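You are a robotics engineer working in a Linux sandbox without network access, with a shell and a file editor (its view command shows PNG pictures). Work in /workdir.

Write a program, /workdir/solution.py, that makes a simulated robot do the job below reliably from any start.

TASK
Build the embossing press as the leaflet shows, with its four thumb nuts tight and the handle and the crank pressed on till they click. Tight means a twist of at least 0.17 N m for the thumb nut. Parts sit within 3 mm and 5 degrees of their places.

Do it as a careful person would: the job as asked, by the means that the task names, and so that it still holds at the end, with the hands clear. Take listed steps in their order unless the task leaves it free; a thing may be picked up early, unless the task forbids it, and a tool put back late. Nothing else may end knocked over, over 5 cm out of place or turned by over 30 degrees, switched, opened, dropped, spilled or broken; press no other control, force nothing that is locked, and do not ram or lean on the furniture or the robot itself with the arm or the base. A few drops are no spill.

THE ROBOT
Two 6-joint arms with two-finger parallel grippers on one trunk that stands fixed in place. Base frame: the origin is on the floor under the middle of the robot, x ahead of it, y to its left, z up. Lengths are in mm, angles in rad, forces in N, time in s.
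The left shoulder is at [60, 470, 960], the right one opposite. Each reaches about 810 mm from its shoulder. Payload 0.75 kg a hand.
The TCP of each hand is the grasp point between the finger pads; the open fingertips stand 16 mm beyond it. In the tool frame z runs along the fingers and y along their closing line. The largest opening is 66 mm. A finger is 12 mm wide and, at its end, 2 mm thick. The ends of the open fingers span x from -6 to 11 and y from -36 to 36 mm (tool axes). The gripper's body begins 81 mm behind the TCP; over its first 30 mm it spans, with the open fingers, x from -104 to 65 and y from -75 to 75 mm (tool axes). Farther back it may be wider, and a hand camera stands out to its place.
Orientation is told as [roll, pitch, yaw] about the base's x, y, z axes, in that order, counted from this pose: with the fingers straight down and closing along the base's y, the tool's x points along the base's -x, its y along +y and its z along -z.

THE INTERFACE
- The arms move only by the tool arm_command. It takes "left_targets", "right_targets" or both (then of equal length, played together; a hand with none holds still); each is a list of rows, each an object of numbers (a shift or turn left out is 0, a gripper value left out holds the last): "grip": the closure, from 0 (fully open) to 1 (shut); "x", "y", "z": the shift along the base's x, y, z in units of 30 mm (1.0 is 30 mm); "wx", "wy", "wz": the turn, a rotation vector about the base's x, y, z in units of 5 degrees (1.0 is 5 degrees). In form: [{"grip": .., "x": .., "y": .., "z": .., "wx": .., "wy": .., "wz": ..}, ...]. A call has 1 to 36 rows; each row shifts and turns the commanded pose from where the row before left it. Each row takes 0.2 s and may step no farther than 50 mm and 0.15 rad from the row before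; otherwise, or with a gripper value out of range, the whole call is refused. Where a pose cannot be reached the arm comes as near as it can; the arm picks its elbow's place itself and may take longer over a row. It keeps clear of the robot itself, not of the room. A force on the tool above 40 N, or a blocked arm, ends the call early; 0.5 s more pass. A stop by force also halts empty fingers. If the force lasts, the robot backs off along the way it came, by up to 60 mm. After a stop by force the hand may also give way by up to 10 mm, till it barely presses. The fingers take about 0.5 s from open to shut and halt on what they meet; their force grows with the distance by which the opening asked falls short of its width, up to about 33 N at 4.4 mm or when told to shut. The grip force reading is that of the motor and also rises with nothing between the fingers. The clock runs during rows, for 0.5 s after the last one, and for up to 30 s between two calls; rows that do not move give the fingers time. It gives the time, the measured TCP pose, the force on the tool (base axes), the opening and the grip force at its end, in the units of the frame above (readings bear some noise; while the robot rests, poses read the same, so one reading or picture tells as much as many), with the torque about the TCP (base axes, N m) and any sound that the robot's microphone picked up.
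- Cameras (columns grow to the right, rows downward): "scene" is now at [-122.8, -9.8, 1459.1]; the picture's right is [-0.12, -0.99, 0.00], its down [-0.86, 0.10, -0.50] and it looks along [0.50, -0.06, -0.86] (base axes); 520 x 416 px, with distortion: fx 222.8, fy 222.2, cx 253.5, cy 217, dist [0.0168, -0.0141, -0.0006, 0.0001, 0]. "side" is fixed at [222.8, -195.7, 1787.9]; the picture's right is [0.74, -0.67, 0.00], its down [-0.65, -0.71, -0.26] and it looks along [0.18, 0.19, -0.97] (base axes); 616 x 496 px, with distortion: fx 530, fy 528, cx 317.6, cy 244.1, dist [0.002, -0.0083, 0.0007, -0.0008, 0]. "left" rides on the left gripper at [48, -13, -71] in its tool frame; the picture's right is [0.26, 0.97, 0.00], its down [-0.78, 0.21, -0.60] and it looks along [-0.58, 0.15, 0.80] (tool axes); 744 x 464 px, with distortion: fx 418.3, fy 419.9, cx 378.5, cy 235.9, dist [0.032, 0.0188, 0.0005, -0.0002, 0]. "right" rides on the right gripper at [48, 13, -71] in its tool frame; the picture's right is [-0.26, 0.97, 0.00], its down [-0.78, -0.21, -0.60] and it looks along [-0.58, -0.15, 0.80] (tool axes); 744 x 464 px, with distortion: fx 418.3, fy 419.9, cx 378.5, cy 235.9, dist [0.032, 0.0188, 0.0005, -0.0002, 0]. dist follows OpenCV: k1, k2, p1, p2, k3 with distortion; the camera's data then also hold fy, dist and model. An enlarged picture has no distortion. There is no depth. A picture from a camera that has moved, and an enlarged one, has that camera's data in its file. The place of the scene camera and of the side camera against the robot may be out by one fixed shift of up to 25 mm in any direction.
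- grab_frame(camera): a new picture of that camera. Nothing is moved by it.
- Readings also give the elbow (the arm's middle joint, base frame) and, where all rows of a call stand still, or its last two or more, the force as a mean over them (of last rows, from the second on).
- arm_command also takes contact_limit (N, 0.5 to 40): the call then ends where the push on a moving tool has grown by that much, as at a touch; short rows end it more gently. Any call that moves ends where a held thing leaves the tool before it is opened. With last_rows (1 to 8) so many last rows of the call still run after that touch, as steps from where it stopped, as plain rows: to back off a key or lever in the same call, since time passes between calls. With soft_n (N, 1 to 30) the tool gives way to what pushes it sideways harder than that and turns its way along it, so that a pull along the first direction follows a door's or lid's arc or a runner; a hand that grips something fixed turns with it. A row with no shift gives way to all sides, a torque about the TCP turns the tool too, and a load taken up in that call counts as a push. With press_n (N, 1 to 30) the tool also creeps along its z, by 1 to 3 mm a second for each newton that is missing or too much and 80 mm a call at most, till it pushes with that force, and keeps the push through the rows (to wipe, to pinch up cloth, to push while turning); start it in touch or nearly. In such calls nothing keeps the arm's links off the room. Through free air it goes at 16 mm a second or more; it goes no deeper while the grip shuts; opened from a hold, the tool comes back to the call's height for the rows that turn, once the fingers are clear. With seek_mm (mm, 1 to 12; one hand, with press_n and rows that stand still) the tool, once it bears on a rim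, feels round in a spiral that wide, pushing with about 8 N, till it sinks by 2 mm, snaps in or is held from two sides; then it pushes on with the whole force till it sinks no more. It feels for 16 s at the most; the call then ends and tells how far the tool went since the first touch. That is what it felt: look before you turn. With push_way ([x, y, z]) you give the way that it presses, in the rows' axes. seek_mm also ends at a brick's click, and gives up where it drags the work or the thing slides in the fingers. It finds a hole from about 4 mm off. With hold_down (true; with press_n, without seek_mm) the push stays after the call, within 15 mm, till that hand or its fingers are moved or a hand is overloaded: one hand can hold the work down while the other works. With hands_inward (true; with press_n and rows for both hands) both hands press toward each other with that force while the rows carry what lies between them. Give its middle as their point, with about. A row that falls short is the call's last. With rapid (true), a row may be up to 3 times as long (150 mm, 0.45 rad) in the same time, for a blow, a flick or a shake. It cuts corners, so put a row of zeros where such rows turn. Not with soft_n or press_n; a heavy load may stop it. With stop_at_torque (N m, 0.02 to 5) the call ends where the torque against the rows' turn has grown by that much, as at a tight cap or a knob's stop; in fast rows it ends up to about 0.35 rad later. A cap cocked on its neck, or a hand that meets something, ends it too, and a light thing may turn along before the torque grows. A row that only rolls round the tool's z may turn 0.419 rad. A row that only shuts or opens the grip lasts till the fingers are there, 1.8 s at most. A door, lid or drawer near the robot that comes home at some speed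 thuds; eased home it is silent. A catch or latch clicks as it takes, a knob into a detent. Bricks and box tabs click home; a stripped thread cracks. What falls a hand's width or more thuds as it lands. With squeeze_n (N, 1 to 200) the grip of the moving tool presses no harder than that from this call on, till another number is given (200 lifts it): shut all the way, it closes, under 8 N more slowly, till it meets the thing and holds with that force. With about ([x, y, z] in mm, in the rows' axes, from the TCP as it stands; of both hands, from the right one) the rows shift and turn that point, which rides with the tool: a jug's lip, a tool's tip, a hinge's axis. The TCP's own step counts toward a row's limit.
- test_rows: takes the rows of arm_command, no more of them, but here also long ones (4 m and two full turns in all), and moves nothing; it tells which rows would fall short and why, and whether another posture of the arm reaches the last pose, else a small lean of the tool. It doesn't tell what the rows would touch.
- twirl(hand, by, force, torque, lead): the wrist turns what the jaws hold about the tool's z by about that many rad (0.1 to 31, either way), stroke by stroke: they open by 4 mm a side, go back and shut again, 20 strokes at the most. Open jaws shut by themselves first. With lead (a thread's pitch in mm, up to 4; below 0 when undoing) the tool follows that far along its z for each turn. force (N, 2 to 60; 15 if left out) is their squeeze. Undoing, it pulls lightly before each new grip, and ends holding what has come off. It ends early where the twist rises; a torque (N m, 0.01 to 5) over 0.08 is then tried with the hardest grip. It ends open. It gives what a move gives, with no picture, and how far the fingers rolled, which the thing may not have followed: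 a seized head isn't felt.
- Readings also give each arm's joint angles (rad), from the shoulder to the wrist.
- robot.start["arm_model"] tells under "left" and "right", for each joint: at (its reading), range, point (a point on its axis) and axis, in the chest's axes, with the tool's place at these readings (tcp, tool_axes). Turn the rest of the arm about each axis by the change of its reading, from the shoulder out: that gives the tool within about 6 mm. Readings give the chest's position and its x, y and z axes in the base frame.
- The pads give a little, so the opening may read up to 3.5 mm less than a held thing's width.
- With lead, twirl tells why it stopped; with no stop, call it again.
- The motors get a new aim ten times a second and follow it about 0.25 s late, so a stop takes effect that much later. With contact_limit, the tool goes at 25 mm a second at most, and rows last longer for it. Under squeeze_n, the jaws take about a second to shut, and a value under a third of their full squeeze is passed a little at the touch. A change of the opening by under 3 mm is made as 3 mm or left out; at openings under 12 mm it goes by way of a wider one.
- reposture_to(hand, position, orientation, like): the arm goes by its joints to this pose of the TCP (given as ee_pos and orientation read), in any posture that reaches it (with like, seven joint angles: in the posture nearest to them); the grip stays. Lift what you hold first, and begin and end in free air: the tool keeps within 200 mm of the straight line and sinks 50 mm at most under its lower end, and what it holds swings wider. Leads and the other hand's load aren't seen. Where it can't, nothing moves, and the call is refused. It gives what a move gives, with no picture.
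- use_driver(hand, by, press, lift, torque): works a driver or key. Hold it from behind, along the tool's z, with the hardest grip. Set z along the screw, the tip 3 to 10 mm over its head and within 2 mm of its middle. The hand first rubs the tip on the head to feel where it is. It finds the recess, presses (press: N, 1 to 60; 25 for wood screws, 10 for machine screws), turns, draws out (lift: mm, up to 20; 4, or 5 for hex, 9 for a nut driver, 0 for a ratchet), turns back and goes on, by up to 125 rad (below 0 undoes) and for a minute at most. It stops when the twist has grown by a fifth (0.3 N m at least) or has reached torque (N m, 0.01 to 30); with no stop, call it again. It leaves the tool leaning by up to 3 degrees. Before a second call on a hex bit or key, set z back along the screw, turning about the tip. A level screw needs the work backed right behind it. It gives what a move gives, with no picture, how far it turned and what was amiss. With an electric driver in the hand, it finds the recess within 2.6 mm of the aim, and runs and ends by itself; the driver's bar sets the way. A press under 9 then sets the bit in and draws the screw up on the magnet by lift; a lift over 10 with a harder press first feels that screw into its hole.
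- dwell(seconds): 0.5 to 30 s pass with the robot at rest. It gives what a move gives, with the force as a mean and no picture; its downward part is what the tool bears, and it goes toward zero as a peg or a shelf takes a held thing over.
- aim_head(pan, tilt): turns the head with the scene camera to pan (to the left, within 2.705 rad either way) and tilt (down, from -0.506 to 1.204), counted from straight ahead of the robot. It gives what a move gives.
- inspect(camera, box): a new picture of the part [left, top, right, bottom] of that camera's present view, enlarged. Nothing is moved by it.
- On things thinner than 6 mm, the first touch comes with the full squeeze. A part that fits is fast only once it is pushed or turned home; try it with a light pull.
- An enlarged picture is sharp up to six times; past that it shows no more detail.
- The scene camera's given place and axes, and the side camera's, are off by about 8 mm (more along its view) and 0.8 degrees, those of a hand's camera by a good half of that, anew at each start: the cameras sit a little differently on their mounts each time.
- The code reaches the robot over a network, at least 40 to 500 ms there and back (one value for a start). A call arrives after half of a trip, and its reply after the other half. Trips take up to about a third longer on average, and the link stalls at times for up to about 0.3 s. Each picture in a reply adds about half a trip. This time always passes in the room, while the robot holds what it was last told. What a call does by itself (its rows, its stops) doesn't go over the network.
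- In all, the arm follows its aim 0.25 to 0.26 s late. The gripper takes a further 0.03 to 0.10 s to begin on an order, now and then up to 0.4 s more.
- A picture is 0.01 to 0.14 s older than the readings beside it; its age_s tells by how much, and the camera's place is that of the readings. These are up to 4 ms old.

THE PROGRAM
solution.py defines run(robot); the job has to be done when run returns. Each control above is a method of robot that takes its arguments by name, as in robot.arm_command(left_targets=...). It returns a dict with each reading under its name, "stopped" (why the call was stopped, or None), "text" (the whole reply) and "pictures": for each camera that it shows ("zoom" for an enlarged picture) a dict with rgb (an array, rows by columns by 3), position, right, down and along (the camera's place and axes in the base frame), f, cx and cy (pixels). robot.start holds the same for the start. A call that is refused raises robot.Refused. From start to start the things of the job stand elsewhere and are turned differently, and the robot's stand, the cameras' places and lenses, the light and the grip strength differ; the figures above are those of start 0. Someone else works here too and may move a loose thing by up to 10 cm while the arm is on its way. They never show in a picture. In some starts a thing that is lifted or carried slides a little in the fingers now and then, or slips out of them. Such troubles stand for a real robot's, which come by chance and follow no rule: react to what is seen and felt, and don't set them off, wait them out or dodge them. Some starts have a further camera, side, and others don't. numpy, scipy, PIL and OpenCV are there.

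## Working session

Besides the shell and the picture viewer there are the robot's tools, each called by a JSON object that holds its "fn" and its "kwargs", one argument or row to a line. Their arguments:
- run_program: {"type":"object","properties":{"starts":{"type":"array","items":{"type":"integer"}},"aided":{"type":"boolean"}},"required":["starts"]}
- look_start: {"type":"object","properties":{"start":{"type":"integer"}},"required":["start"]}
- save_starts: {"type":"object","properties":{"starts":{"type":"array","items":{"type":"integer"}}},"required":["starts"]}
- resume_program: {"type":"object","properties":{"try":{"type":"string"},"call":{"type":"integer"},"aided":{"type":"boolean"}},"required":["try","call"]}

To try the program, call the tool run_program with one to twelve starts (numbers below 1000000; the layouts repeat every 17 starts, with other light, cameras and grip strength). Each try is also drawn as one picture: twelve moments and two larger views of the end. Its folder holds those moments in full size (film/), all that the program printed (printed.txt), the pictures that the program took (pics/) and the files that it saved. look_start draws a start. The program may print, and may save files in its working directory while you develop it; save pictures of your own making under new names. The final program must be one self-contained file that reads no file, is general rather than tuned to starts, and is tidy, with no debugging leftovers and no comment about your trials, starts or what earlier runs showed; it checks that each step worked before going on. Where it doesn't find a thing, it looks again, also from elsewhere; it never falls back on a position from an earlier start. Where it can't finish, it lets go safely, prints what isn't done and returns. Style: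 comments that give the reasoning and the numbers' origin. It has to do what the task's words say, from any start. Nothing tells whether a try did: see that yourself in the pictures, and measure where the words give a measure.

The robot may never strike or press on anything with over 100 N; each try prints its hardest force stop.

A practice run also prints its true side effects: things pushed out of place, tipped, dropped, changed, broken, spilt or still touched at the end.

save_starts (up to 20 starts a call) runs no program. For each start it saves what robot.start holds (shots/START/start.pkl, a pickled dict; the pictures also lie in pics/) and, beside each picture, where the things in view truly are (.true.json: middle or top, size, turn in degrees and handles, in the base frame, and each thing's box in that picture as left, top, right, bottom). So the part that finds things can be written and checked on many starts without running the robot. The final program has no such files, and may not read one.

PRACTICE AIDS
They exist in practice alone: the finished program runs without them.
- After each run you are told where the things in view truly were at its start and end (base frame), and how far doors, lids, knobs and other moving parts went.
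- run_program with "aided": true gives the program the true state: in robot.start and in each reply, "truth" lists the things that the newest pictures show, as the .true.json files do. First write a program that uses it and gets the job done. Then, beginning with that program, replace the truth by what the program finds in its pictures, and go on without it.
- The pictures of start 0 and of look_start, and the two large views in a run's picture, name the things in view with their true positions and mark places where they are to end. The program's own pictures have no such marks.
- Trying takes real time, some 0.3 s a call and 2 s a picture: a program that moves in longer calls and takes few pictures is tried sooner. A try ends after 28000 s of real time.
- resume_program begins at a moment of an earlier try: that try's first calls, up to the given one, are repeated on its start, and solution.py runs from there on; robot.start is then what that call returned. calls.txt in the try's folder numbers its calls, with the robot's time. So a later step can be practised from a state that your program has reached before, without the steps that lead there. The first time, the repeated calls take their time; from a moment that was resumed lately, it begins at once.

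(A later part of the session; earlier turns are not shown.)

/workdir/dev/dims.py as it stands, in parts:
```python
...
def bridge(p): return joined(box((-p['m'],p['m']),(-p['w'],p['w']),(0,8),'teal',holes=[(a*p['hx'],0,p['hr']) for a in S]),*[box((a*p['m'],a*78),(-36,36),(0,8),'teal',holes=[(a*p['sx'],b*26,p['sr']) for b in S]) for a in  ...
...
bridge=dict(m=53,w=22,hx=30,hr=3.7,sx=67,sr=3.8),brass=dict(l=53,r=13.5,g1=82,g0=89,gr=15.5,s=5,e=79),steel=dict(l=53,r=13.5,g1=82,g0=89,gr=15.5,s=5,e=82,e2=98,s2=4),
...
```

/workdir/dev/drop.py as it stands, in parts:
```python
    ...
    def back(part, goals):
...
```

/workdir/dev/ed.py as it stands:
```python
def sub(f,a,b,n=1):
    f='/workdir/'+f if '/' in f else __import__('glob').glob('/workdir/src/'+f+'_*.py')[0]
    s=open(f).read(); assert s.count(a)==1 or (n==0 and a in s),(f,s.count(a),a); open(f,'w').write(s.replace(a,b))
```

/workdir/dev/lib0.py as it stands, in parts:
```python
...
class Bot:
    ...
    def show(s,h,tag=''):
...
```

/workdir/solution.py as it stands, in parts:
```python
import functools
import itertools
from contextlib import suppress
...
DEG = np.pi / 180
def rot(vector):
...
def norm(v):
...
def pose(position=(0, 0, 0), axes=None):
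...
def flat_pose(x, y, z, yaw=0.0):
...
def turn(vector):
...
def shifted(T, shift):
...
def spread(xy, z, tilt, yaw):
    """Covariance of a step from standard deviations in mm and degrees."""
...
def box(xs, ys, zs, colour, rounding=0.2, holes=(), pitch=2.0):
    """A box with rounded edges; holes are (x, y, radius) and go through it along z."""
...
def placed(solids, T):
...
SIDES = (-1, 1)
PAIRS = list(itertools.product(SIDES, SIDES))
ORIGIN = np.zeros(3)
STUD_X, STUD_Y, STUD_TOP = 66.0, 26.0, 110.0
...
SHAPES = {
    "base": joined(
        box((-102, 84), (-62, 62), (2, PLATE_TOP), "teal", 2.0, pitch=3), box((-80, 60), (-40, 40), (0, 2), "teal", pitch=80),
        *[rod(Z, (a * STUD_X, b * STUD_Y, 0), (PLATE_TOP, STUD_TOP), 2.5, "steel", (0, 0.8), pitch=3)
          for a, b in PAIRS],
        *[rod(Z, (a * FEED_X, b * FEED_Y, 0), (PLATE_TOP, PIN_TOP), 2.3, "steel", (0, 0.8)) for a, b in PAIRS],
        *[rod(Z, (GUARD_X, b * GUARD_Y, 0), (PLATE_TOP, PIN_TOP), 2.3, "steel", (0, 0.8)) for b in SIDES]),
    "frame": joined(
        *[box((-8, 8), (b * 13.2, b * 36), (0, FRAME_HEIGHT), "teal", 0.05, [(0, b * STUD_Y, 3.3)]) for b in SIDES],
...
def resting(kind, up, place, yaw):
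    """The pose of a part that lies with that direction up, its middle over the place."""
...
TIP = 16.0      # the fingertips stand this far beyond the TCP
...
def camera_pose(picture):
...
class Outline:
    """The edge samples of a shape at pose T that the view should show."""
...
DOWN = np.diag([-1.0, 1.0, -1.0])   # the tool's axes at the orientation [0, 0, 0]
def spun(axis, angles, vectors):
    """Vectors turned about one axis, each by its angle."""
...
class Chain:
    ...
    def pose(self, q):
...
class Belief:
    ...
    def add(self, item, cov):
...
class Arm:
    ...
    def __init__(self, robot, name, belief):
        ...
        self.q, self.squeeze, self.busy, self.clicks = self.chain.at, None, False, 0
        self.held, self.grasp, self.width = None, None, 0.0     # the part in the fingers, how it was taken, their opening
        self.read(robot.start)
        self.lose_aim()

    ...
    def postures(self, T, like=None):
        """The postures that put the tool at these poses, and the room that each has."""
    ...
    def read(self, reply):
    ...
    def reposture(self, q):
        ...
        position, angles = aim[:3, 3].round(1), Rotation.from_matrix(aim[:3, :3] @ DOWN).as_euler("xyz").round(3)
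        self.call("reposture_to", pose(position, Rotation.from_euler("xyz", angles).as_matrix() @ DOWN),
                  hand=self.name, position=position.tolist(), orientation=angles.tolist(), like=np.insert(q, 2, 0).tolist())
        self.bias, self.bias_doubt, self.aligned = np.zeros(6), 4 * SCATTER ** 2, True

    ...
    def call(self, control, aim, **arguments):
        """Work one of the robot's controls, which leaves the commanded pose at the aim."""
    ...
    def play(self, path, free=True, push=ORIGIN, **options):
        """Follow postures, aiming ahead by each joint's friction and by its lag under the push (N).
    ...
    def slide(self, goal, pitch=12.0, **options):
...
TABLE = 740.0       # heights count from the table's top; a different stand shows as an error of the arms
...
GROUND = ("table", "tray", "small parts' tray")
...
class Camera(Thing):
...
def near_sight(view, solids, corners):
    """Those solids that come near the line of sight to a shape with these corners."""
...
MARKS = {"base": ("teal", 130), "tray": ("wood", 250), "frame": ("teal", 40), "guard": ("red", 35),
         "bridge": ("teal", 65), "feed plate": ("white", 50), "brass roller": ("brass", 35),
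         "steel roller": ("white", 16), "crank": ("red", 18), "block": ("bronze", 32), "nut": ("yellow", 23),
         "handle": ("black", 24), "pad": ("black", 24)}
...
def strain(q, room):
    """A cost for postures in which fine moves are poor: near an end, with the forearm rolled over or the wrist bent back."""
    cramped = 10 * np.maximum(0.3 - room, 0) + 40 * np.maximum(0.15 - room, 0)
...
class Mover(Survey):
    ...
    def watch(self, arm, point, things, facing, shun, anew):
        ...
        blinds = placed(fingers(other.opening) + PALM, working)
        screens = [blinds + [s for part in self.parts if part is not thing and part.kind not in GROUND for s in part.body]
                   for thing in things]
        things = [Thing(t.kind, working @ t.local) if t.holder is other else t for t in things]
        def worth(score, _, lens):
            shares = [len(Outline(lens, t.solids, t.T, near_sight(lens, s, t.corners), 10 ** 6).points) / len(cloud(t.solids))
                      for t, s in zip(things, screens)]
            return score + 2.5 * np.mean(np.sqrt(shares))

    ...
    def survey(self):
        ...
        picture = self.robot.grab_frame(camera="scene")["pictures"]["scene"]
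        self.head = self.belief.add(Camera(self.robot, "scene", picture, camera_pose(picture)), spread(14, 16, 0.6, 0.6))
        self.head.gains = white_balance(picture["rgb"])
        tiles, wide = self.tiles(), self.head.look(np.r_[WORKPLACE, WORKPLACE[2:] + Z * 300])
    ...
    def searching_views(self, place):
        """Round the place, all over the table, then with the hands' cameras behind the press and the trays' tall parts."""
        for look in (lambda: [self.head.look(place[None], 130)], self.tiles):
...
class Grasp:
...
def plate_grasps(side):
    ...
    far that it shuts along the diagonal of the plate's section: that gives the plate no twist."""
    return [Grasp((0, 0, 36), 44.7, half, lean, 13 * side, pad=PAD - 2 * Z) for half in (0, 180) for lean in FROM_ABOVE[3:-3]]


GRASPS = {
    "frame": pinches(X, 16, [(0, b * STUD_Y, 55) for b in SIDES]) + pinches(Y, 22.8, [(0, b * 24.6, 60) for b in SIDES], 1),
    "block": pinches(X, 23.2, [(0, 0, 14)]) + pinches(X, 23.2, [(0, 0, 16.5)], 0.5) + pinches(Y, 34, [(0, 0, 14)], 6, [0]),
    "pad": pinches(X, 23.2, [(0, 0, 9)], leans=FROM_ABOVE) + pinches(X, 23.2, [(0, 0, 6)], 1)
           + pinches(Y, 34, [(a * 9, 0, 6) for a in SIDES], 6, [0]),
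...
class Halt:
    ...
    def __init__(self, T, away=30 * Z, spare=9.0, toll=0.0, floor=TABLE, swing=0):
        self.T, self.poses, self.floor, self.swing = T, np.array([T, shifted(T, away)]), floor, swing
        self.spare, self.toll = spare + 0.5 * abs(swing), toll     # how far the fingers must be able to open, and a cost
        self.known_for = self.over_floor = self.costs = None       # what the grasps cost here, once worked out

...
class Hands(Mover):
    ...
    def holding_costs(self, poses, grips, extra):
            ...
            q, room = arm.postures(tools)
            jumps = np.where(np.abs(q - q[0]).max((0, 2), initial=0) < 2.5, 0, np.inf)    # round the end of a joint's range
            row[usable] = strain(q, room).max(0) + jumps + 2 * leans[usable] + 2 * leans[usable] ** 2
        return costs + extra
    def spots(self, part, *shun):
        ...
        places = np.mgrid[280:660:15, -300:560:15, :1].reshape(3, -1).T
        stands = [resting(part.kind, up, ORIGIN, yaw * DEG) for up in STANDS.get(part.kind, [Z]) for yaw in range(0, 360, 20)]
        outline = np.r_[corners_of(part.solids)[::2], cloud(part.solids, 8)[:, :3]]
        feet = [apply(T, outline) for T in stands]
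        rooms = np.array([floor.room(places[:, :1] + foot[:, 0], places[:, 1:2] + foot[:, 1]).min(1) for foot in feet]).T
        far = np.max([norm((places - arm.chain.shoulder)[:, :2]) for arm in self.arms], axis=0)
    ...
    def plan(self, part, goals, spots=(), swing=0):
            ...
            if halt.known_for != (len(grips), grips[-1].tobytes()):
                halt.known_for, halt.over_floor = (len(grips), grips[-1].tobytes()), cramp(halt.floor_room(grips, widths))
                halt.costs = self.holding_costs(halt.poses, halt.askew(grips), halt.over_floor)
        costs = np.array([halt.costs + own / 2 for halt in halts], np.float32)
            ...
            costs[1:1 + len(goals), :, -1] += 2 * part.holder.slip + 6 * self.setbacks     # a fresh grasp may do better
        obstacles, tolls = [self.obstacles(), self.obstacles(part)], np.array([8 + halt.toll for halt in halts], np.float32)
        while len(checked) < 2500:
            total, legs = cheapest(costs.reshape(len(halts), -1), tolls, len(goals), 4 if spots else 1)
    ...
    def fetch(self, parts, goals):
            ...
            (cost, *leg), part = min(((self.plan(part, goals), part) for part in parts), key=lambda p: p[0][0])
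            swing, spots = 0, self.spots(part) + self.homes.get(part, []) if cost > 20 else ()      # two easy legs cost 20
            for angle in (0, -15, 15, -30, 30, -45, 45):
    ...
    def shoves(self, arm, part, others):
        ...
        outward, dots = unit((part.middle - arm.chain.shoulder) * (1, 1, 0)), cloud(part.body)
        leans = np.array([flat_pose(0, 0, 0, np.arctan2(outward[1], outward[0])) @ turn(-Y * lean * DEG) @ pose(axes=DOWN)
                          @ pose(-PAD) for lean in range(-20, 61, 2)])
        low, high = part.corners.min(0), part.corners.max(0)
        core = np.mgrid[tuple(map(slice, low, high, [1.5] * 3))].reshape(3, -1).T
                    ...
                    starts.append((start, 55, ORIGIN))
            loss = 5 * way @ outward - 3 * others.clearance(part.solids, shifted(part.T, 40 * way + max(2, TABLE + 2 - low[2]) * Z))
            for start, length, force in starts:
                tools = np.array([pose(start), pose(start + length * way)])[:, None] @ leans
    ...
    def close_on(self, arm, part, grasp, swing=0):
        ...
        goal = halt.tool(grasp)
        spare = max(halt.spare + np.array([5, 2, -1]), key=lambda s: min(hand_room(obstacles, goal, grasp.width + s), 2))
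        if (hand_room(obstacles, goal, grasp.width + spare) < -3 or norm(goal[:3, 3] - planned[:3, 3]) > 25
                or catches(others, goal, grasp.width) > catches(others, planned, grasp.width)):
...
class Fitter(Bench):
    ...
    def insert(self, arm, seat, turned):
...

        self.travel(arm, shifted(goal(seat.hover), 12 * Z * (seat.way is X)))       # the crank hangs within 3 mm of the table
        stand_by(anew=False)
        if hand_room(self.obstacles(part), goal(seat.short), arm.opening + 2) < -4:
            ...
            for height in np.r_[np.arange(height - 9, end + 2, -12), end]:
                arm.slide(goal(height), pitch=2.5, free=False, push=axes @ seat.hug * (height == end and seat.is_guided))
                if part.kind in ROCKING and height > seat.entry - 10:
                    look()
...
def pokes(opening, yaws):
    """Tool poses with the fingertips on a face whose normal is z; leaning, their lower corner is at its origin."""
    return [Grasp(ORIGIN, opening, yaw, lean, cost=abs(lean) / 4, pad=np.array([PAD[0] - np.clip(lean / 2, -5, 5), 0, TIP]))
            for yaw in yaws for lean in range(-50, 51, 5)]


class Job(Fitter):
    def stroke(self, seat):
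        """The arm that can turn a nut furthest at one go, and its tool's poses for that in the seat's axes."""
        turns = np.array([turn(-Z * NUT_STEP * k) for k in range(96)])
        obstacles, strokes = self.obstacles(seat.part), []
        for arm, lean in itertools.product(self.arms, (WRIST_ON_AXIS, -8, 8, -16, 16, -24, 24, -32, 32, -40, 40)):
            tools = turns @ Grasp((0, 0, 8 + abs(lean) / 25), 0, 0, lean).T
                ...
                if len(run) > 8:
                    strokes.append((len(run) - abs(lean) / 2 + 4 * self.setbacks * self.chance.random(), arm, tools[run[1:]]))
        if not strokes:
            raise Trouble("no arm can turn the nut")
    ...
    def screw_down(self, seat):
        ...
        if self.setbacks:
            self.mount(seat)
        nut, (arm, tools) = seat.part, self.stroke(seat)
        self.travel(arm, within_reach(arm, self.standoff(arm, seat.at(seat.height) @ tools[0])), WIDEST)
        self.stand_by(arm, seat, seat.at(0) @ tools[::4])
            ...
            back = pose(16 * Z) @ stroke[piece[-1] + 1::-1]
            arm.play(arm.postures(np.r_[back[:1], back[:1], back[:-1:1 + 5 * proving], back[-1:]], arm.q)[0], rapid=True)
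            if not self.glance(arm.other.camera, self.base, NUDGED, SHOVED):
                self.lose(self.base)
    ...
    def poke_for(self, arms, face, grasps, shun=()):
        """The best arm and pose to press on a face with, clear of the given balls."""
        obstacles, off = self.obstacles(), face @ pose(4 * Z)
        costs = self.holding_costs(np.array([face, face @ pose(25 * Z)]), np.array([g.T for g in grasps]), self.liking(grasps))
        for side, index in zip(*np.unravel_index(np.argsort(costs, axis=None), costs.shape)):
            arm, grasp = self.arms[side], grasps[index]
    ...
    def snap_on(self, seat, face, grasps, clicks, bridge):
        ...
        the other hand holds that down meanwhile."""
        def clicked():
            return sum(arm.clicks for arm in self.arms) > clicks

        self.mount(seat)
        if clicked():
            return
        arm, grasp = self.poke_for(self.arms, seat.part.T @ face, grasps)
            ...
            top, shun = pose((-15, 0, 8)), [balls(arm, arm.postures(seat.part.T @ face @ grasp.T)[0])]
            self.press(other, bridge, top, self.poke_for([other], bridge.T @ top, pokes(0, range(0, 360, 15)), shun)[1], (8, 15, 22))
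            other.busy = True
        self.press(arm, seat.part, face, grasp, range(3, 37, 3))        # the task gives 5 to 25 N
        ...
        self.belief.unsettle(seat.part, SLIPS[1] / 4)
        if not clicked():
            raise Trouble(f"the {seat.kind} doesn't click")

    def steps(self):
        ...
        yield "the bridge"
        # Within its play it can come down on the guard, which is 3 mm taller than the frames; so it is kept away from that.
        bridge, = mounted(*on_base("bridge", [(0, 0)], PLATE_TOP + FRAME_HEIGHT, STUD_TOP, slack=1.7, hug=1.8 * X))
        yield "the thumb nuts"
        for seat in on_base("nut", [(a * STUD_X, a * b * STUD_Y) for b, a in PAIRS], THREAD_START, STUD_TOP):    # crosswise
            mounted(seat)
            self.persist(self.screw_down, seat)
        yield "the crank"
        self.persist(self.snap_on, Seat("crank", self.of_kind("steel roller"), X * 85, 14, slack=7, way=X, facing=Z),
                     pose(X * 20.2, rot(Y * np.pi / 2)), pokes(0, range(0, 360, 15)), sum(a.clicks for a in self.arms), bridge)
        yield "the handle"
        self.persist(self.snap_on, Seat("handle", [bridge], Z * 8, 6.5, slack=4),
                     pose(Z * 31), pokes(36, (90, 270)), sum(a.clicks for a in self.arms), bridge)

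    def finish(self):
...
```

```bash
cd /workdir && head -30 dev/build.py; grep -n "" src/*.py | awk -F: '{l=$0; sub(/^[^:]*:[^:]*:/,"",l); if (length(l)>120) print}' | grep -v "^src/[bfijlm]_"
```

```text
import sys,glob,re
# build.py [file.py | NAME=value ...] : src/*.py (+ extras) -> solution.py
open('/workdir/solution.py','w').write('def run(robot):\n    raise RuntimeError("build failed")\n')
s=''.join(open(f).read() for f in sorted(glob.glob('/workdir/src/*.py')))
for f in sys.argv[1:]: s+='\n\n'+(f+'\n' if '=' in f else open(f).read())
compile(s,'built','exec'); open('/workdir/solution.py','w').write(s); print(s.count('\n'),'lines')
src/d_chain.py:61:        across, along = (spun(a[2], -bend, spun(a[1], -lift, spun(a[0], -swing, T[..., :3, :3] @ (axis @ self.tool[:3, :3]))))
src/h_survey.py:52:        solids = SHAPES[kind] + [s for p in self.parts if thing and p.holder is thing for s in placed(p.solids, p.local)]
src/h_survey.py:77:                weighed = (self.weigh(view, colours, solids, T, near) for _, T in guesses[:15 if self.heap else 2 + rests])
src/h_survey.py:101:        found = [(score, view, T, guess) for view in views for score, T, guess in self.search(view, kind, count, rests, thing)]
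src/h_survey.py:104:            if score > (1.25 if kind in ("nut", "feed plate") else 1.1) and all(gap(SHAPES[kind], T, cloud(placed(SHAPES[kind], c[1]), 3)) > 3
src/k_base.py:46:        knobs = (places + np.multiply.outer((120, 140, 160), headings) - complex(*tray_[:2, 3])) / complex(*tray_[:2, 0])
src/k_base.py:67:        costs = self.holding_costs(poses, grips, [grasp.cost for grasp in grasps]) + 6 * (1 - np.abs(grips[:, :3, 1] @ pull))
src/k_base.py:100:                    spent[k] += 0.3 * cost - 1 if min(hand_room(obstacles, T @ grasp.T, 20) for T in poses) > 8 else np.inf
```

```bash
cd /workdir && cat src/h_survey.py src/k_base.py; sed -n 52,72p src/d_chain.py; grep -n "" src/*.py | awk -F: '{l=$0; sub(/^[^:]*:[^:]*:/,"",l); if (length(l)>120) print $1":"$2}' | grep "^src/[bfijlm]_" | tr '\n' ' '
```

```text
# ----------------------------------------------------------------------------------------------
# Finding things whose place isn't known: colour patches suggest places, the outline in colour
# picks the likely turns, and the edges decide.
# ----------------------------------------------------------------------------------------------

# The colour by which a kind is spotted, and about how wide (mm) that patch is.
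MARKS = {"base": ("teal", 130), "tray": ("wood", 250), "frame": ("teal", 40), "guard": ("red", 35),
         "bridge": ("teal", 65), "feed plate": ("white", 50), "brass roller": ("brass", 35),
         "steel roller": ("white", 16), "crank": ("red", 18), "block": ("bronze", 32), "nut": ("yellow", 23),
         "handle": ("black", 24), "pad": ("black", 24)}
RAISED = {"bridge": 9, "steel roller": 1, "brass roller": 1}      # by their holders on the tray
WORKPLACE = np.array([(x, y, TABLE) for x in (220, 830) for y in (-640, 600)])     # as far as the arms reach


class Survey(Sight):
    def __init__(self, robot):
        super().__init__(robot)
        self.head = self.base = self.table = None
        self.trays = []
        self.heap = None        # the things that a fallen part may lie on, while it is looked for there

    def on_table(self, points, margin=0.0):
        inside = ((points[..., :2] > WORKPLACE[0, :2]) & (points[..., :2] < WORKPLACE[-1, :2])).all(-1)
        return inside if self.table is None else inside & (apply(inv(self.table.T), points)[..., 0] > margin)

    def ground(self, points):
        """The height of what lies under these points, and whether that is one plain surface."""
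        for tray_ in self.trays:
            local = apply(inv(tray_.T), points)[:, :2]
            beyond = (np.abs(local) - (155, 130)).max(1)
            if beyond.min() < 3:
                plain = beyond.max() < -6 and all(norm(local - s.middle[:2]).min() > 15 for s in tray_.solids[5:])
                return TABLE + TRAY_FLOOR * (beyond < 0).mean(), plain
        return TABLE, True

    def leeway(self, solids, T, across, yaw):
        """The doubt about a shape that lies at about T. One end may lie on a tray's rim, 10 mm over the table."""
        if self.heap:
            return spread(across, 4, 7, yaw)
        corners = apply(T, corners_of(solids))
        level, plain = self.ground(corners)
        if plain or solids[0].colour == "wood":
            return spread(across, 0.3, 0.2, yaw)
        return spread(across, 3, (TABLE + 10 - level) / norm(corners - corners.mean(0)).max() / DEG, yaw)

    def search(self, view, kind, count, rests=1, thing=None):
        """Poses at which the view shows a thing of this kind that isn't known yet, with scores up to 2."""
        view.T = view.camera.T
        colour, width = MARKS[kind]
        solids = SHAPES[kind] + [s for p in self.parts if thing and p.holder is thing for s in placed(p.solids, p.local)]
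        screens = self.in_front(view, thing)
        colours = Colours(view, screens, self.heap)
        floor = view.on_level(np.mgrid[:view.size[0], :view.size[1]].T, TABLE + 10)
        scale = view.f / norm(floor[view.size[1] // 2, view.size[0] // 2] - view.eye)
        mark = corners_of([s for s in solids if s.colour == colour])
        reach = int(0.8 * scale * norm(mark - mark.mean(0)).max())
        found = []
        for pixel in colours.patches(colour, width * scale, self.on_table(floor, -10), count + 4):
            guesses = []
            level = self.ground(floor[None, pixel[1], pixel[0]])[0]
            level += RAISED.get(kind, 0) * (level > TABLE)
            for up in RESTS.get(kind, [Z])[:rests]:
                period = 360 / len(LIKE.get(kind, [0])) if abs(up[2]) == 1 else 360
                for yaw in np.arange(0, period, 30 if period < 90 else 7.5) * DEG:
                    T = resting(kind, up, Z * level, yaw)
                    spot = apply(T, mark.mean(0))
                    guesses.append(colours.match(solids, shifted(T, view.on_level(pixel, spot[2]) - spot), reach))
            guesses.sort(key=lambda guess: -guess[0])
            guesses = [guess for guess in guesses[:40] if guess[0] > max(0.38, guesses[0][0] - 0.15)]
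            if self.heap:
                guesses = [colours.match(solids, P, 8) for _, T in guesses[:25] for P in self.heaped(view, solids, T)]
            if guesses:
                near = near_sight(view, screens, apply(guesses[0][1], corners_of(solids)))
                guesses.sort(key=lambda guess: -guess[0] - 2 * rough_fit(view, solids, guess[1], near, 6)[2])
                weighed = (self.weigh(view, colours, solids, T, near) for _, T in guesses[:15 if self.heap else 2 + rests])
                found.append(max(weighed, key=lambda f: f[0]))
        return found

    def heaped(self, view, solids, T):
        """Poses on the line of sight to T in which the shape, level or tipped, just bears on other things."""
        middle = apply(T, middle_of(solids))
        places = middle + np.arange(0, 130, 4)[:, None] * unit(view.eye - middle)
        if any(self.heap.clearance(solids, shifted(T, place - middle)) < 1 for place in places[1::2]):
            for tip in [ORIGIN] + [rot(Z * angle * DEG) @ X * 17 * DEG for angle in range(0, 360, 45)]:
                poses, room = [pose(place, rot(tip)) @ shifted(T, -middle) for place in places], 0
                for P in poses:
                    room, before = room - 4 if room > 8 else self.heap.clearance(solids, P), room
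                    if before < -1 <= room:
                        yield P

    def weigh(self, view, colours, solids, T, screens):
        """Fit a guess to the edges, and score it by edges and colours."""
        doubt = self.leeway(solids, T, 5, 3) + self.belief.doubt(Thing(None, T), view.camera)
        fit = locate(view, solids, T, doubt, screens, 6)
        return fit.quality + colours.match(solids, fit.T)[0], fit.T, T

    def best_found(self, views, kind, count, rests=1, thing=None):
        """Of what the views show, the best few that don't overlap: each with its view, fit and guess."""
        found = [(score, view, T, guess) for view in views for score, T, guess in self.search(view, kind, count, rests, thing)]
        chosen = []
        for score, view, T, guess in sorted(found, key=lambda f: -f[0]):
            if score > (1.25 if kind in ("nut", "feed plate") else 1.1) and all(gap(SHAPES[kind], T, cloud(placed(SHAPES[kind], c[1]), 3)) > 3
                                    or norm(T[:3, 3] - c[1][:3, 3]) > 0.8 * MARKS[kind][1] for c in chosen):
                chosen.append((view, T, guess))
        return chosen[:count]

    def adopt(self, thing, view, T, guess):
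        """Take a found pose for the thing, and learn from the view about both the thing and the camera."""
        doubt = self.leeway(thing.solids, guess, 60, 20)
        self.belief.put(thing, guess, doubt)
        doubt = self.belief.doubt(thing, view.camera)
        fit = refine(view, thing.solids, T, guess, doubt, self.screens(view, thing), spread(1, 1, 1, 1))
        fit.T = view.camera.T @ inv(view.T) @ fit.T
        self.belief.learn(thing, view.camera, fit)
        return thing

    def new_part(self, kind, T=np.eye(4), cov=np.eye(6)):
        self.parts.append(self.belief.add(Thing(kind, T), cov))
        return self.parts[-1]

    def of_kind(self, kind):
        return [part for part in self.parts if part.kind == kind]

    def take_stock(self, views, wanted, rests=1):
        """Find the wanted things that aren't known yet."""
        for kind, count in wanted.items():
            missing = count - len(self.of_kind(kind))
            if missing > 0:
                for found in self.best_found(views, kind, missing, max(rests, 2 * (kind == "handle"))):
                    self.adopt(self.new_part(kind), *found)

    def furniture(self, tiles, wide):
        """Find the two trays, and from them the table's near edge and the leaflet behind them."""
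        self.take_stock(tiles, {"tray": 2})
        self.trays = sorted(self.of_kind("tray"), key=lambda t: -t.T[1, 3])
        if len(self.trays) < 2:
            raise Trouble("the trays aren't both in sight")
        for tray_ in self.trays:
            tray_.local = flat_pose(*tray_.T[:3, 3], wrap(yaw_of(tray_.T), np.pi))
        self.trays[0].kind = "small parts' tray"
        self.trays[0].solids = SHAPES[self.trays[0].kind]
        between = pose(np.mean([t.T[:3, 3] for t in self.trays], axis=0))
        self.table = self.new_part("table", shifted(between, -X * 205), spread(12, 0.01, 0.01, 1))
        self.see(tiles[1:2], self.table)
        self.see([wide], self.new_part("leaflet", shifted(between, X * 220), spread(25, 0.1, 0.1, 4)))


# ----------------------------------------------------------------------------------------------
# Setting the base where both arms reach all of it. It is too heavy to lift, so it is drawn along
# by a stud and follows like a trailer. Places on the table are complex numbers here.
# ----------------------------------------------------------------------------------------------

STUDS = [complex(a * STUD_X, b * STUD_Y) for a, b in PAIRS]
FOOT = np.array([complex(x, y) for x in np.linspace(-102, 84, 11) for y in np.linspace(-62, 62, 8)
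                 if x in (-102, 84) or abs(y) == 62])
HANDIEST = 345 + 10j        # midway between the arms, and as near to them as the robot's deck allows the hands


def trail(stud, angle, run):
    """Where the base goes (places and headings, in its own axes) on an arc of that turn and length.
    Friction acts at about 60 mm from the plate's middle, so the point that can't go sideways lies
    60 ** 2 / r behind the middle when the stud is r ahead of it."""
    middle, shares = FOOT.mean(), np.linspace(0, 1, 7)
    ahead = (stud - middle) / abs(stud - middle)
    axle = middle - ahead * 60 ** 2 / abs(stud - middle)
    headings = np.exp(1j * angle * shares)
    chords = run * shares * np.sinc(angle * shares / (2 * np.pi)) * np.sqrt(headings)
    return axle + ahead * chords - axle * headings, headings


def on_top(place, heading):
    return flat_pose(place.real, place.imag, TABLE, np.angle(heading))


DRAGS = list(itertools.product(STUDS, np.arange(-80, 81, 10) * DEG, range(-120, 121, 20)))
TRAILS = np.array([trail(*drag) for drag in DRAGS])


def stud_grasps(stud):
    grasps = [Grasp((stud.real, stud.imag, z), 6, yaw, lean, cost=z / 15)
              for z in (36, 56) for yaw in range(0, 360, 20) for lean in range(-45, 46, 15)]
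    hand, base = fingers(20) + PALM, cloud(SHAPES["base"], 2)
    return [grasp for grasp in grasps if gap(hand, grasp.T, base) > 4]


class Bench(Hands):
    def hemmed(self, places, headings, spare=0):
        """How much room would be lacking to put the crank on. Its knob comes in lower than the right tray's rim, from
        160 mm off the base's middle; the hand that presses it, 280 mm off, has to stay clear of the robot's deck."""
        tray_ = self.trays[1].T
        knobs = (places + np.multiply.outer((120, 140, 160), headings) - complex(*tray_[:2, 3])) / complex(*tray_[:2, 0])
        beside_tray = np.maximum(np.abs(knobs.real) - 155, np.abs(knobs.imag) - 130).min(0)
        return np.maximum(15 + spare - beside_tray, 0) + np.maximum(200 + spare - (places + 280 * headings).real, 0)

    def stand_for_press(self, floor):
        """The handiest free place. The crank's end points at the right shoulder: the arms are stiff
        only along their reach, and so each can also lean as its parts let it."""
        places = (np.arange(330, 620, 5)[:, None] + 1j * np.arange(-200, 100, 5)).ravel()
        headings = complex(*self.arms[1].chain.shoulder[:2]) - places
        headings /= np.abs(headings)
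        feet = places[:, None] + headings[:, None] * FOOT
        lack = np.maximum(18 - floor.room(feet.real, feet.imag).min(1), 0) + self.hemmed(places, headings, spare=10)
        best = np.argmin(np.abs(places - HANDIEST) + 10 * lack)
        return places[best], headings[best]

    def hold_for(self, index, grasps):
        """The best arm and grasp for a drag, with their cost."""
        poses = np.array([self.base.T @ shifted(on_top(*state), -Z * TABLE) for state in TRAILS[index].T[::2]])
        grips = np.array([grasp.T for grasp in grasps])
        stud = apply(grips[0], PAD)
        pull = unit(apply(inv(poses[0]) @ poses[1], stud) - stud)       # best across the fingers, or the stud rolls out
        costs = self.holding_costs(poses, grips, [grasp.cost for grasp in grasps]) + 6 * (1 - np.abs(grips[:, :3, 1] @ pull))
        side, best = np.unravel_index(costs.argmin(), costs.shape)
        return costs.min(), self.arms[side], grasps[best], poses

    def next_drag(self, floor, goal, facing, toll):
        """The first of up to four drags that bring the base to the goal, by a beam search; None if it is there."""
        def left(places, headings):
            askew = np.abs(np.angle(headings / facing))
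            return np.abs(places - goal) / 10 + askew / (6 * DEG) + self.hemmed(places, headings) / 2

        def room(places, headings):
            feet = places[..., None] + headings[..., None] * FOOT
            return floor.room(feet.real, feet.imag).min(-1)

        places, headings = np.array([[complex(*self.base.T[:2, 3])], [np.exp(1j * yaw_of(self.base.T))]])
        best = (left(places, headings)[0] + 0.3 * max(10 - room(places, headings)[0], 0), None)
        studs = np.array([drag[0] for drag in DRAGS])
        efforts = toll + np.abs(np.diff(TRAILS[:, 0] + TRAILS[:, 1] * studs[:, None])).sum(1) / 150
        grasps, obstacles = {stud: stud_grasps(stud) for stud in STUDS}, self.obstacles(self.base)
        spent, firsts, holds = np.zeros(1), None, {}
        for _ in range(4):
            ends = places[:, None] + headings[:, None] * TRAILS[:, 0, -1], headings[:, None] * TRAILS[:, 1, -1]
            source, drag = np.divmod(np.argsort(spent[:, None] + efforts + left(*ends), axis=None)[:6000], len(DRAGS))
            places, headings = (places[source, None] + headings[source, None] * TRAILS[drag, 0],
                                headings[source, None] * TRAILS[drag, 1])
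            # The base strays from its arc by up to 15 mm, so less room than that costs ever more.
            spent = spent[source] + efforts[drag] + (np.maximum(16 - room(places, headings)[:, 1:], 0) ** 2).mean(1) / 8
            places, headings = places[:, -1], headings[:, -1]
            keep = np.argsort(spent + left(places, headings))[:150]
            if firsts is None:
                for k in keep:
                    cost, arm, grasp, poses = self.hold_for(drag[k], grasps[studs[drag[k]]])
                    holds[drag[k]] = (arm, grasp, TRAILS[drag[k]])
                    spent[k] += 0.3 * cost - 1 if min(hand_room(obstacles, T @ grasp.T, 20) for T in poses) > 8 else np.inf
            firsts = (drag if firsts is None else firsts[source])[keep]
            places, headings, spent = places[keep], headings[keep], spent[keep]
            totals = spent + left(places, headings)
            if totals.min() < best[0]:
                best = (totals.min(), holds[firsts[totals.argmin()]])
        return best[1]

    def drag(self, arm, grasp, states):
        self.close_on(arm, self.base, grasp)
        tools = [self.base.T @ shifted(on_top(*state), -Z * TABLE) @ grasp.T for state in states.T]
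        try:
            for start, goal in zip(tools, tools[1:]):       # the bare base slides at about 5 N
                path = arm.line(arm.postures(start, arm.q)[0], goal, pitch=7, room=-0.1)
                if path:
                    arm.play(path, free=False, push=5 * unit(goal[:3, 3] - start[:3, 3]))
        finally:
            T = arm.T @ inv(grasp.T)
            self.belief.put(self.base, flat_pose(*T[:2, 3], TABLE, yaw_of(T)), spread(6, 0.05, 0.05, 5))
        self.let_go(arm)
        self.look_down(arm, apply(self.base.T, Z * 30), 290)
        self.check_base(arm, NUDGED, spread(15, 0.01, 0.01, 12))

    def clear_bench(self):
        """Move the parts that lie on the table where the base has to pass or to stand."""
        place = self.stand_for_press(Floor(self, self.trays))[0]
        way = [Thing("base", on_top(at, np.exp(1j * yaw))) for yaw in np.arange(0, 360, 30) * DEG
               for at in np.linspace(complex(*self.base.T[:2, 3]), place, 3)]
        swept = [s for thing in way for s in thing.body[:1]]
        for part in sorted(self.parts, key=lambda part: part.holder is None):
            if part.kind in KIT and (part.holder or (self.ground(part.corners)[0] < TABLE + TRAY_FLOOR
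                                                     and gap(swept, np.eye(4), cloud(part.body)) < 10)):
                self.find_lost(part.kind)
                spots = self.spots(part, *way) or (part.holder and self.homes[part])
                if spots:       # else the base has to go round it
                    arm, halt = self.fetch([part], spots)
                    self.put_down(arm, halt.T)

    def set_base(self):
        """Each drag has to gain more than the one before, so that the base isn't shunted for ever."""
        self.find_lost("base")
        for toll in np.arange(2, 12, 0.6):
            floor = Floor(self, [part for part in self.parts if part not in (self.base, self.table)])
            hold = self.next_drag(floor, *self.stand_for_press(floor), toll)
            if hold is None:
                break
            self.drag(*hold)
        """The angles for one pose or many, with the elbow up and the forearm rolled like that posture's or else
        not right over; and the room (rad) that each has to a joint's end, a stretched elbow or a straight wrist."""
        a = self.axes
        upper, fore = self.elbow - self.shoulder, self.wrist - self.elbow
        goal = T[..., :3, :3] @ self.wrist_in_tool + T[..., :3, 3] - self.shoulder
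        cosine = (norm(goal) ** 2 - upper @ upper - fore @ fore) / (2 * norm(upper) * norm(fore))
        swing = angle_about(a[0], upper + fore, goal)
        bend = np.arccos(np.clip(cosine, -1, 1)) - angle_about(a[2], upper, fore)
        lift = angle_about(a[1], upper + spun(a[2], bend, fore), spun(a[0], -swing, goal))
        across, along = (spun(a[2], -bend, spun(a[1], -lift, spun(a[0], -swing, T[..., :3, :3] @ (axis @ self.tool[:3, :3]))))
                         for axis in a[4:])
        pitch = np.arccos(np.clip(along @ a[3], -1, 1)) - np.arccos(a[3] @ a[5])
        twist = angle_about(a[3], spun(a[4], pitch, a[5]), along)
        roll = angle_about(a[5], a[4], spun(a[4], -pitch, spun(a[3], -twist, across)))
        q = wrap(self.at + np.stack([swing, lift, bend, twist, pitch, roll], -1))
        keep = np.abs(q[..., 3:4]) < 2 if like is None else np.cos(q[..., 3:4] - like[3]) > 0
        q = np.where(keep, q, q * (1, 1, 1, 1, -1, 1) + (0, 0, 0, np.pi, 0, np.pi))
        straight, q = np.minimum(q[..., 2] - 0.2, np.abs(q[..., 4]) - 0.12), wrap(q - zeros)
        tucked = 0.6 + 3 * np.sin(q[..., 0]) * np.sin(q[..., 1])    # the elbow may stand out 60 mm: a wall is near
        room = np.min([np.minimum(q - self.low, self.high - q).min(-1), straight, tucked], axis=0)
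        return q, np.where(cosine < 1, room, -1)
src/b_shapes.py:36 src/f_arm.py:46 src/f_arm.py:102 src/i_plan.py:81 src/i_plan.py:197 src/i_plan.py:202 src/i_plan.py:250 src/i_plan.py:325 src/j_hands.py:44 src/j_hands.py:48 src/j_hands.py:49 src/j_hands.py:87 src/j_hands.py:147 src/j_hands.py:173 src/j_hands.py:182 src/j_hands.py:185 src/j_hands.py:211 src/j_hands.py:223 src/j_hands.py:248 src/j_hands.py:274 src/j_hands.py:288 src/j_hands.py:336 src/l_fit.py:132 src/l_fit.py:159 src/m_job.py:17 src/m_job.py:34 src/m_job.py:81 src/m_job.py:89 src/m_job.py:131 src/m_job.py:174 src/m_job.py:177 src/m_job.py:182 
```

```bash
cd /workdir && rm -rf /tmp/src_pre && cp -r src /tmp/src_pre && cat > /tmp/e1.py <<'EOF'
exec(open('dev/ed.py').read())
sub('a', '''import functools
''', '''"""Build the embossing press in the order of its leaflet.

The arms are soft and their readings are some millimetres and degrees off, while the parts fit
with under a millimetre of play. So the program keeps a model of every part, of both arms and of
the cameras, and corrects them all together (a Kalman filter) by matching the models' edges to
pictures. Each part is taken with a grasp that suits its seat, lowered while both hands' cameras
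watch, and looked at again once it is let go. After a setback the step is tried anew from what
the cameras then show.

Lengths are in mm, angles in rad unless degrees are named, forces in N.
"""

import functools
''')
sub('b', '''"teal", 2.0, pitch=3), box((-80''', '''"teal", 2.0, pitch=3),
        box((-80''')
sub('d', '''        across, along = (spun(a[2], -bend, spun(a[1], -lift, spun(a[0], -swing, T[..., :3, :3] @ (axis @ self.tool[:3, :3]))))
                         for axis in a[4:])
''', '''        wanted = (T[..., :3, :3] @ (axis @ self.tool[:3, :3]) for axis in a[4:])
        across, along = (spun(a[2], -bend, spun(a[1], -lift, spun(a[0], -swing, axis))) for axis in wanted)
''')
sub('h', '''        solids = SHAPES[kind] + [s for p in self.parts if thing and p.holder is thing for s in placed(p.solids, p.local)]
''', '''        riders = [part for part in self.parts if thing and part.holder is thing]
        solids = SHAPES[kind] + [s for part in riders for s in placed(part.solids, part.local)]
''')
sub('h', '''                weighed = (self.weigh(view, colours, solids, T, near) for _, T in guesses[:15 if self.heap else 2 + rests])
                found.append(max(weighed, key=lambda f: f[0]))
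''', '''                best = guesses[:15 if self.heap else 2 + rests]
                found.append(max((self.weigh(view, colours, solids, T, near) for _, T in best), key=lambda f: f[0]))
''')
sub('h', '''        found = [(score, view, T, guess) for view in views for score, T, guess in self.search(view, kind, count, rests, thing)]
''', '''        def distinct(A, B):
            return (norm(A[:3, 3] - B[:3, 3]) > 0.8 * MARKS[kind][1]
                    or gap(SHAPES[kind], A, cloud(placed(SHAPES[kind], B), 3)) > 3)

        found = [(score, view, T, guess) for view in views
                 for score, T, guess in self.search(view, kind, count, rests, thing)]
''')
sub('h', '''all(gap(SHAPES[kind], T, cloud(placed(SHAPES[kind], c[1]), 3)) > 3
                                    or norm(T[:3, 3] - c[1][:3, 3]) > 0.8 * MARKS[kind][1] for c in chosen):''', '''all(distinct(T, c[1]) for c in chosen):''')
sub('k', '''        tray_ = self.trays[1].T
        knobs = (places + np.multiply.outer((120, 140, 160), headings) - complex(*tray_[:2, 3])) / complex(*tray_[:2, 0])
''', '''        middle, heading = complex(*self.trays[1].T[:2, 3]), complex(*self.trays[1].T[:2, 0])
        knobs = (places + np.multiply.outer((120, 140, 160), headings) - middle) / heading
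''')
sub('k', '''        costs = self.holding_costs(poses, grips, [grasp.cost for grasp in grasps]) + 6 * (1 - np.abs(grips[:, :3, 1] @ pull))
''', '''        costs = self.holding_costs(poses, grips, [grasp.cost for grasp in grasps])
        costs += 6 * (1 - np.abs(grips[:, :3, 1] @ pull))
''')
sub('k', '''                    spent[k] += 0.3 * cost - 1 if min(hand_room(obstacles, T @ grasp.T, 20) for T in poses) > 8 else np.inf
''', '''                    is_free = min(hand_room(obstacles, T @ grasp.T, 20) for T in poses) > 8
                    spent[k] += 0.3 * cost - 1 if is_free else np.inf
''')
sub('f', '''        self.held, self.grasp, self.width = None, None, 0.0     # the part in the fingers, how it was taken, their opening
''', '''        self.held, self.grasp, self.width = None, None, 0.0     # the held part, how it was taken, the opening then
''')
sub('f', '''        self.call("reposture_to", pose(position, Rotation.from_euler("xyz", angles).as_matrix() @ DOWN),
                  hand=self.name, position=position.tolist(),''', '''        self.call("reposture_to", pose(position, Rotation.from_euler("xyz", angles).as_matrix() @ DOWN), hand=self.name,
                  position=position.tolist(),''')
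sub('i', '''"""A cost for postures in which fine moves are poor: near an end, with the forearm rolled over or the wrist bent back."""''', '''"""A cost for postures that are poor for fine moves: near an end, the forearm rolled over, the wrist bent back."""''')
sub('i', '''        screens = [blinds + [s for part in self.parts if part is not thing and part.kind not in GROUND for s in part.body]
''', '''        screens = [blinds + [s for p in self.parts if p is not thing and p.kind not in GROUND for s in p.body]
''')
sub('i', '''            shares = [len(Outline(lens, t.solids, t.T, near_sight(lens, s, t.corners), 10 ** 6).points) / len(cloud(t.solids))
                      for t, s in zip(things, screens)]
''', '''            shares = [len(Outline(lens, t.solids, t.T, near_sight(lens, s, t.corners), 10 ** 6).points)
                      / len(cloud(t.solids)) for t, s in zip(things, screens)]
''')
sub('i', '''        self.head = self.belief.add(Camera(self.robot, "scene", picture, camera_pose(picture)), spread(14, 16, 0.6, 0.6))
''', '''        self.head = Camera(self.robot, "scene", picture, camera_pose(picture))
        self.belief.add(self.head, spread(14, 16, 0.6, 0.6))        # the task's shift of 25 mm, and its mount's error
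''')
sub('i', '''"""Round the place, all over the table, then with the hands' cameras behind the press and the trays' tall parts."""''', '''"""Round the place, all over the table, then with the hands' cameras behind the press and the tall parts."""''')
sub('j', '''    return [Grasp((0, 0, 36), 44.7, half, lean, 13 * side, pad=PAD - 2 * Z) for half in (0, 180) for lean in FROM_ABOVE[3:-3]]
''', '''    return [Grasp((0, 0, 36), 44.7, half, lean, 13 * side, pad=PAD - 2 * Z)
            for half in (0, 180) for lean in FROM_ABOVE[3:-3]]
''')
sub('j', '''for b in SIDES]) + pinches(Y, 22.8''', '''for b in SIDES])
             + pinches(Y, 22.8''')
sub('j', '''[(0, 0, 16.5)], 0.5) + pinches(Y, 34''', '''[(0, 0, 16.5)], 0.5)
             + pinches(Y, 34''')
sub('j', '''        self.spare, self.toll = spare + 0.5 * abs(swing), toll     # how far the fingers must be able to open, and a cost
''', '''        self.spare, self.toll = spare + 0.5 * abs(swing), toll     # how much wider the fingers must open, and a cost
''')
sub('j', '''            jumps = np.where(np.abs(q - q[0]).max((0, 2), initial=0) < 2.5, 0, np.inf)    # round the end of a joint's range
''', '''            jumps = np.where(np.abs(q - q[0]).max((0, 2), initial=0) < 2.5, 0, np.inf)    # past a joint's end
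''')
sub('j', '''        stands = [resting(part.kind, up, ORIGIN, yaw * DEG) for up in STANDS.get(part.kind, [Z]) for yaw in range(0, 360, 20)]
''', '''        stands = [resting(part.kind, up, ORIGIN, yaw * DEG)
                  for up in STANDS.get(part.kind, [Z]) for yaw in range(0, 360, 20)]
''')
sub('j', '''floor.room(places[:, :1] + foot[:, 0], places[:, 1:2] + foot[:, 1]).min(1) for foot in feet]).T''', '''floor.room(places[:, :1] + f[:, 0], places[:, 1:2] + f[:, 1]).min(1) for f in feet]).T''')
sub('j', '''                halt.known_for, halt.over_floor = (len(grips), grips[-1].tobytes()), cramp(halt.floor_room(grips, widths))
''', '''                halt.known_for = (len(grips), grips[-1].tobytes())
                halt.over_floor = cramp(halt.floor_room(grips, widths))
''')
sub('j', '''        obstacles, tolls = [self.obstacles(), self.obstacles(part)], np.array([8 + halt.toll for halt in halts], np.float32)
''', '''        obstacles = [self.obstacles(), self.obstacles(part)]
        tolls = np.array([8 + halt.toll for halt in halts], np.float32)
''')
sub('j', '''if cost > 20 else ()      # two easy legs cost 20''', '''if cost > 20 else ()  # two easy legs cost 20''')
sub('j', '''        leans = np.array([flat_pose(0, 0, 0, np.arctan2(outward[1], outward[0])) @ turn(-Y * lean * DEG) @ pose(axes=DOWN)
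                          @ pose(-PAD) for lean in range(-20, 61, 2)])
''', '''        leans = np.array([flat_pose(0, 0, 0, np.arctan2(outward[1], outward[0])) @ turn(-Y * lean * DEG)
                          @ pose(axes=DOWN) @ pose(-PAD) for lean in range(-20, 61, 2)])
''')
sub('j', '''            loss = 5 * way @ outward - 3 * others.clearance(part.solids, shifted(part.T, 40 * way + max(2, TABLE + 2 - low[2]) * Z))
''', '''            moved = shifted(part.T, 40 * way + max(2, TABLE + 2 - low[2]) * Z)
            loss = 5 * way @ outward - 3 * others.clearance(part.solids, moved)
''')
sub('j', '''        spare = max(halt.spare + np.array([5, 2, -1]), key=lambda s: min(hand_room(obstacles, goal, grasp.width + s), 2))
''', '''        spare = max(halt.spare + np.r_[5, 2, -1], key=lambda s: min(hand_room(obstacles, goal, grasp.width + s), 2))
''')
sub('l', '''        self.travel(arm, shifted(goal(seat.hover), 12 * Z * (seat.way is X)))       # the crank hangs within 3 mm of the table
''', '''        self.travel(arm, shifted(goal(seat.hover), 12 * Z * (seat.way is X)))       # the crank ends 3 mm over the table
''')
sub('l', '''                arm.slide(goal(height), pitch=2.5, free=False, push=axes @ seat.hug * (height == end and seat.is_guided))
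''', '''                hugs = height == end and seat.is_guided
                arm.slide(goal(height), pitch=2.5, free=False, push=axes @ seat.hug * hugs)
''')
sub('m', '''    return [Grasp(ORIGIN, opening, yaw, lean, cost=abs(lean) / 4, pad=np.array([PAD[0] - np.clip(lean / 2, -5, 5), 0, TIP]))
''', '''    return [Grasp(ORIGIN, opening, yaw, lean, cost=abs(lean) / 4, pad=np.r_[PAD[0] - np.clip(lean / 2, -5, 5), 0, TIP])
''')
sub('m', '''                    strokes.append((len(run) - abs(lean) / 2 + 4 * self.setbacks * self.chance.random(), arm, tools[run[1:]]))
''', '''                    worth = len(run) - abs(lean) / 2 + 4 * self.setbacks * self.chance.random()
                    strokes.append((worth, arm, tools[run[1:]]))
''')
sub('m', '''            arm.play(arm.postures(np.r_[back[:1], back[:1], back[:-1:1 + 5 * proving], back[-1:]], arm.q)[0], rapid=True)
''', '''            back = np.r_[back[:1], back[:1], back[:-1:1 + 5 * proving], back[-1:]]
            arm.play(arm.postures(back, arm.q)[0], rapid=True)
''')
sub('m', '''        obstacles, off = self.obstacles(), face @ pose(4 * Z)
        costs = self.holding_costs(np.array([face, face @ pose(25 * Z)]), np.array([g.T for g in grasps]), self.liking(grasps))
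''', '''        obstacles, off, grips = self.obstacles(), face @ pose(4 * Z), np.array([grasp.T for grasp in grasps])
        costs = self.holding_costs(np.array([face, face @ pose(25 * Z)]), grips, self.liking(grasps))
''')
sub('m', '''            self.press(other, bridge, top, self.poke_for([other], bridge.T @ top, pokes(0, range(0, 360, 15)), shun)[1], (8, 15, 22))
''', '''            _, hold = self.poke_for([other], bridge.T @ top, pokes(0, range(0, 360, 15)), shun)
            self.press(other, bridge, top, hold, (8, 15, 22))
''')
sub('m', '''        # Within its play it can come down on the guard, which is 3 mm taller than the frames; so it is kept away from that.
''', '''        # The guard is 3 mm taller than the frames and within the bridge's play, so the bridge is kept away from it.
''')
sub('m', '''        for seat in on_base("nut", [(a * STUD_X, a * b * STUD_Y) for b, a in PAIRS], THREAD_START, STUD_TOP):    # crosswise
''', '''        crosswise = [(a * STUD_X, a * b * STUD_Y) for b, a in PAIRS]
        for seat in on_base("nut", crosswise, THREAD_START, STUD_TOP):
''')
sub('m', '''        self.persist(self.snap_on, Seat("crank", self.of_kind("steel roller"), X * 85, 14, slack=7, way=X, facing=Z),
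                     pose(X * 20.2, rot(Y * np.pi / 2)), pokes(0, range(0, 360, 15)), sum(a.clicks for a in self.arms), bridge)
        yield "the handle"
        self.persist(self.snap_on, Seat("handle", [bridge], Z * 8, 6.5, slack=4),
                     pose(Z * 31), pokes(36, (90, 270)), sum(a.clicks for a in self.arms), bridge)
''', '''        self.persist(self.snap_on, Seat("crank", self.of_kind("steel roller"), X * 85, 14, slack=7, way=X, facing=Z),
                     pose(X * 20.2, rot(Y * np.pi / 2)), pokes(0, range(0, 360, 15)), self.clicks, bridge)
        yield "the handle"
        self.persist(self.snap_on, Seat("handle", [bridge], Z * 8, 6.5, slack=4),
                     pose(Z * 31), pokes(36, (90, 270)), self.clicks, bridge)
''')
sub('m', '''        def clicked():
            return sum(arm.clicks for arm in self.arms) > clicks

        self.mount(seat)
        if clicked():
''', '''        self.mount(seat)
        if self.clicks > clicks:
''')
sub('m', '''        if not clicked():
''', '''        if self.clicks == clicks:
''')
sub('m', '''class Job(Fitter):
''', '''class Job(Fitter):
    @property
    def clicks(self):
        return sum(arm.clicks for arm in self.arms)

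''')
EOF
python /tmp/e1.py; awk 'length>120{print FILENAME":"FNR": "$0}' src/*.py; python dev/build.py; python - <<'EOF'
import ast,re,collections
s=open('/workdir/solution.py').read(); t=ast.parse(s)
names=collections.Counter(re.findall(r'[A-Za-z_]\w*',s))
for n in ast.walk(t):
    if isinstance(n,(ast.FunctionDef,ast.ClassDef)) and names[n.name]<2: print('unused def',n.name)
    if isinstance(n,ast.Name) and isinstance(n.ctx,ast.Store) and names[n.id]<2: print('unused name',n.id)
    if isinstance(n,ast.Attribute) and isinstance(n.ctx,ast.Store) and names[n.attr]<2: print('unused attr',n.attr)
    if isinstance(n,ast.alias) and names[(n.asname or n.name)]<2: print('unused import',n.name)
    if isinstance(n,ast.FunctionDef):
        loads={m.id for m in ast.walk(n) if isinstance(m,ast.Name) and isinstance(m.ctx,ast.Load)}
        for a in {m.id for m in ast.walk(n) if isinstance(m,ast.Name) and isinstance(m.ctx,ast.Store)}|{a.arg for a in n.args.args}:
            if a not in loads and a not in('_','self'): print('unused local',n.name,a)
loads={m.attr for m in ast.walk(t) if isinstance(m,ast.Attribute) and isinstance(m.ctx,ast.Load)}
print({m.attr for m in ast.walk(t) if isinstance(m,ast.Attribute) and isinstance(m.ctx,ast.Store)}-loads)
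EOF
grep -n -i "trial\|start [0-9]\|run [0-9]\|earlier run\|debug\|todo\|print(" solution.py
```

```text
src/j_hands.py:150:         self.distance = 2 * (cv2.distanceTransform(free, cv2.DIST_L2, 5) - cv2.distanceTransform(1 - free, cv2.DIST_L2, 5))
2765 lines
set()
2760:            print("next:", doing)
2761:        print("The press is built.")
2763:        print(f"Not done: {doing} and all that follows in the leaflet, because {trouble}.")
```

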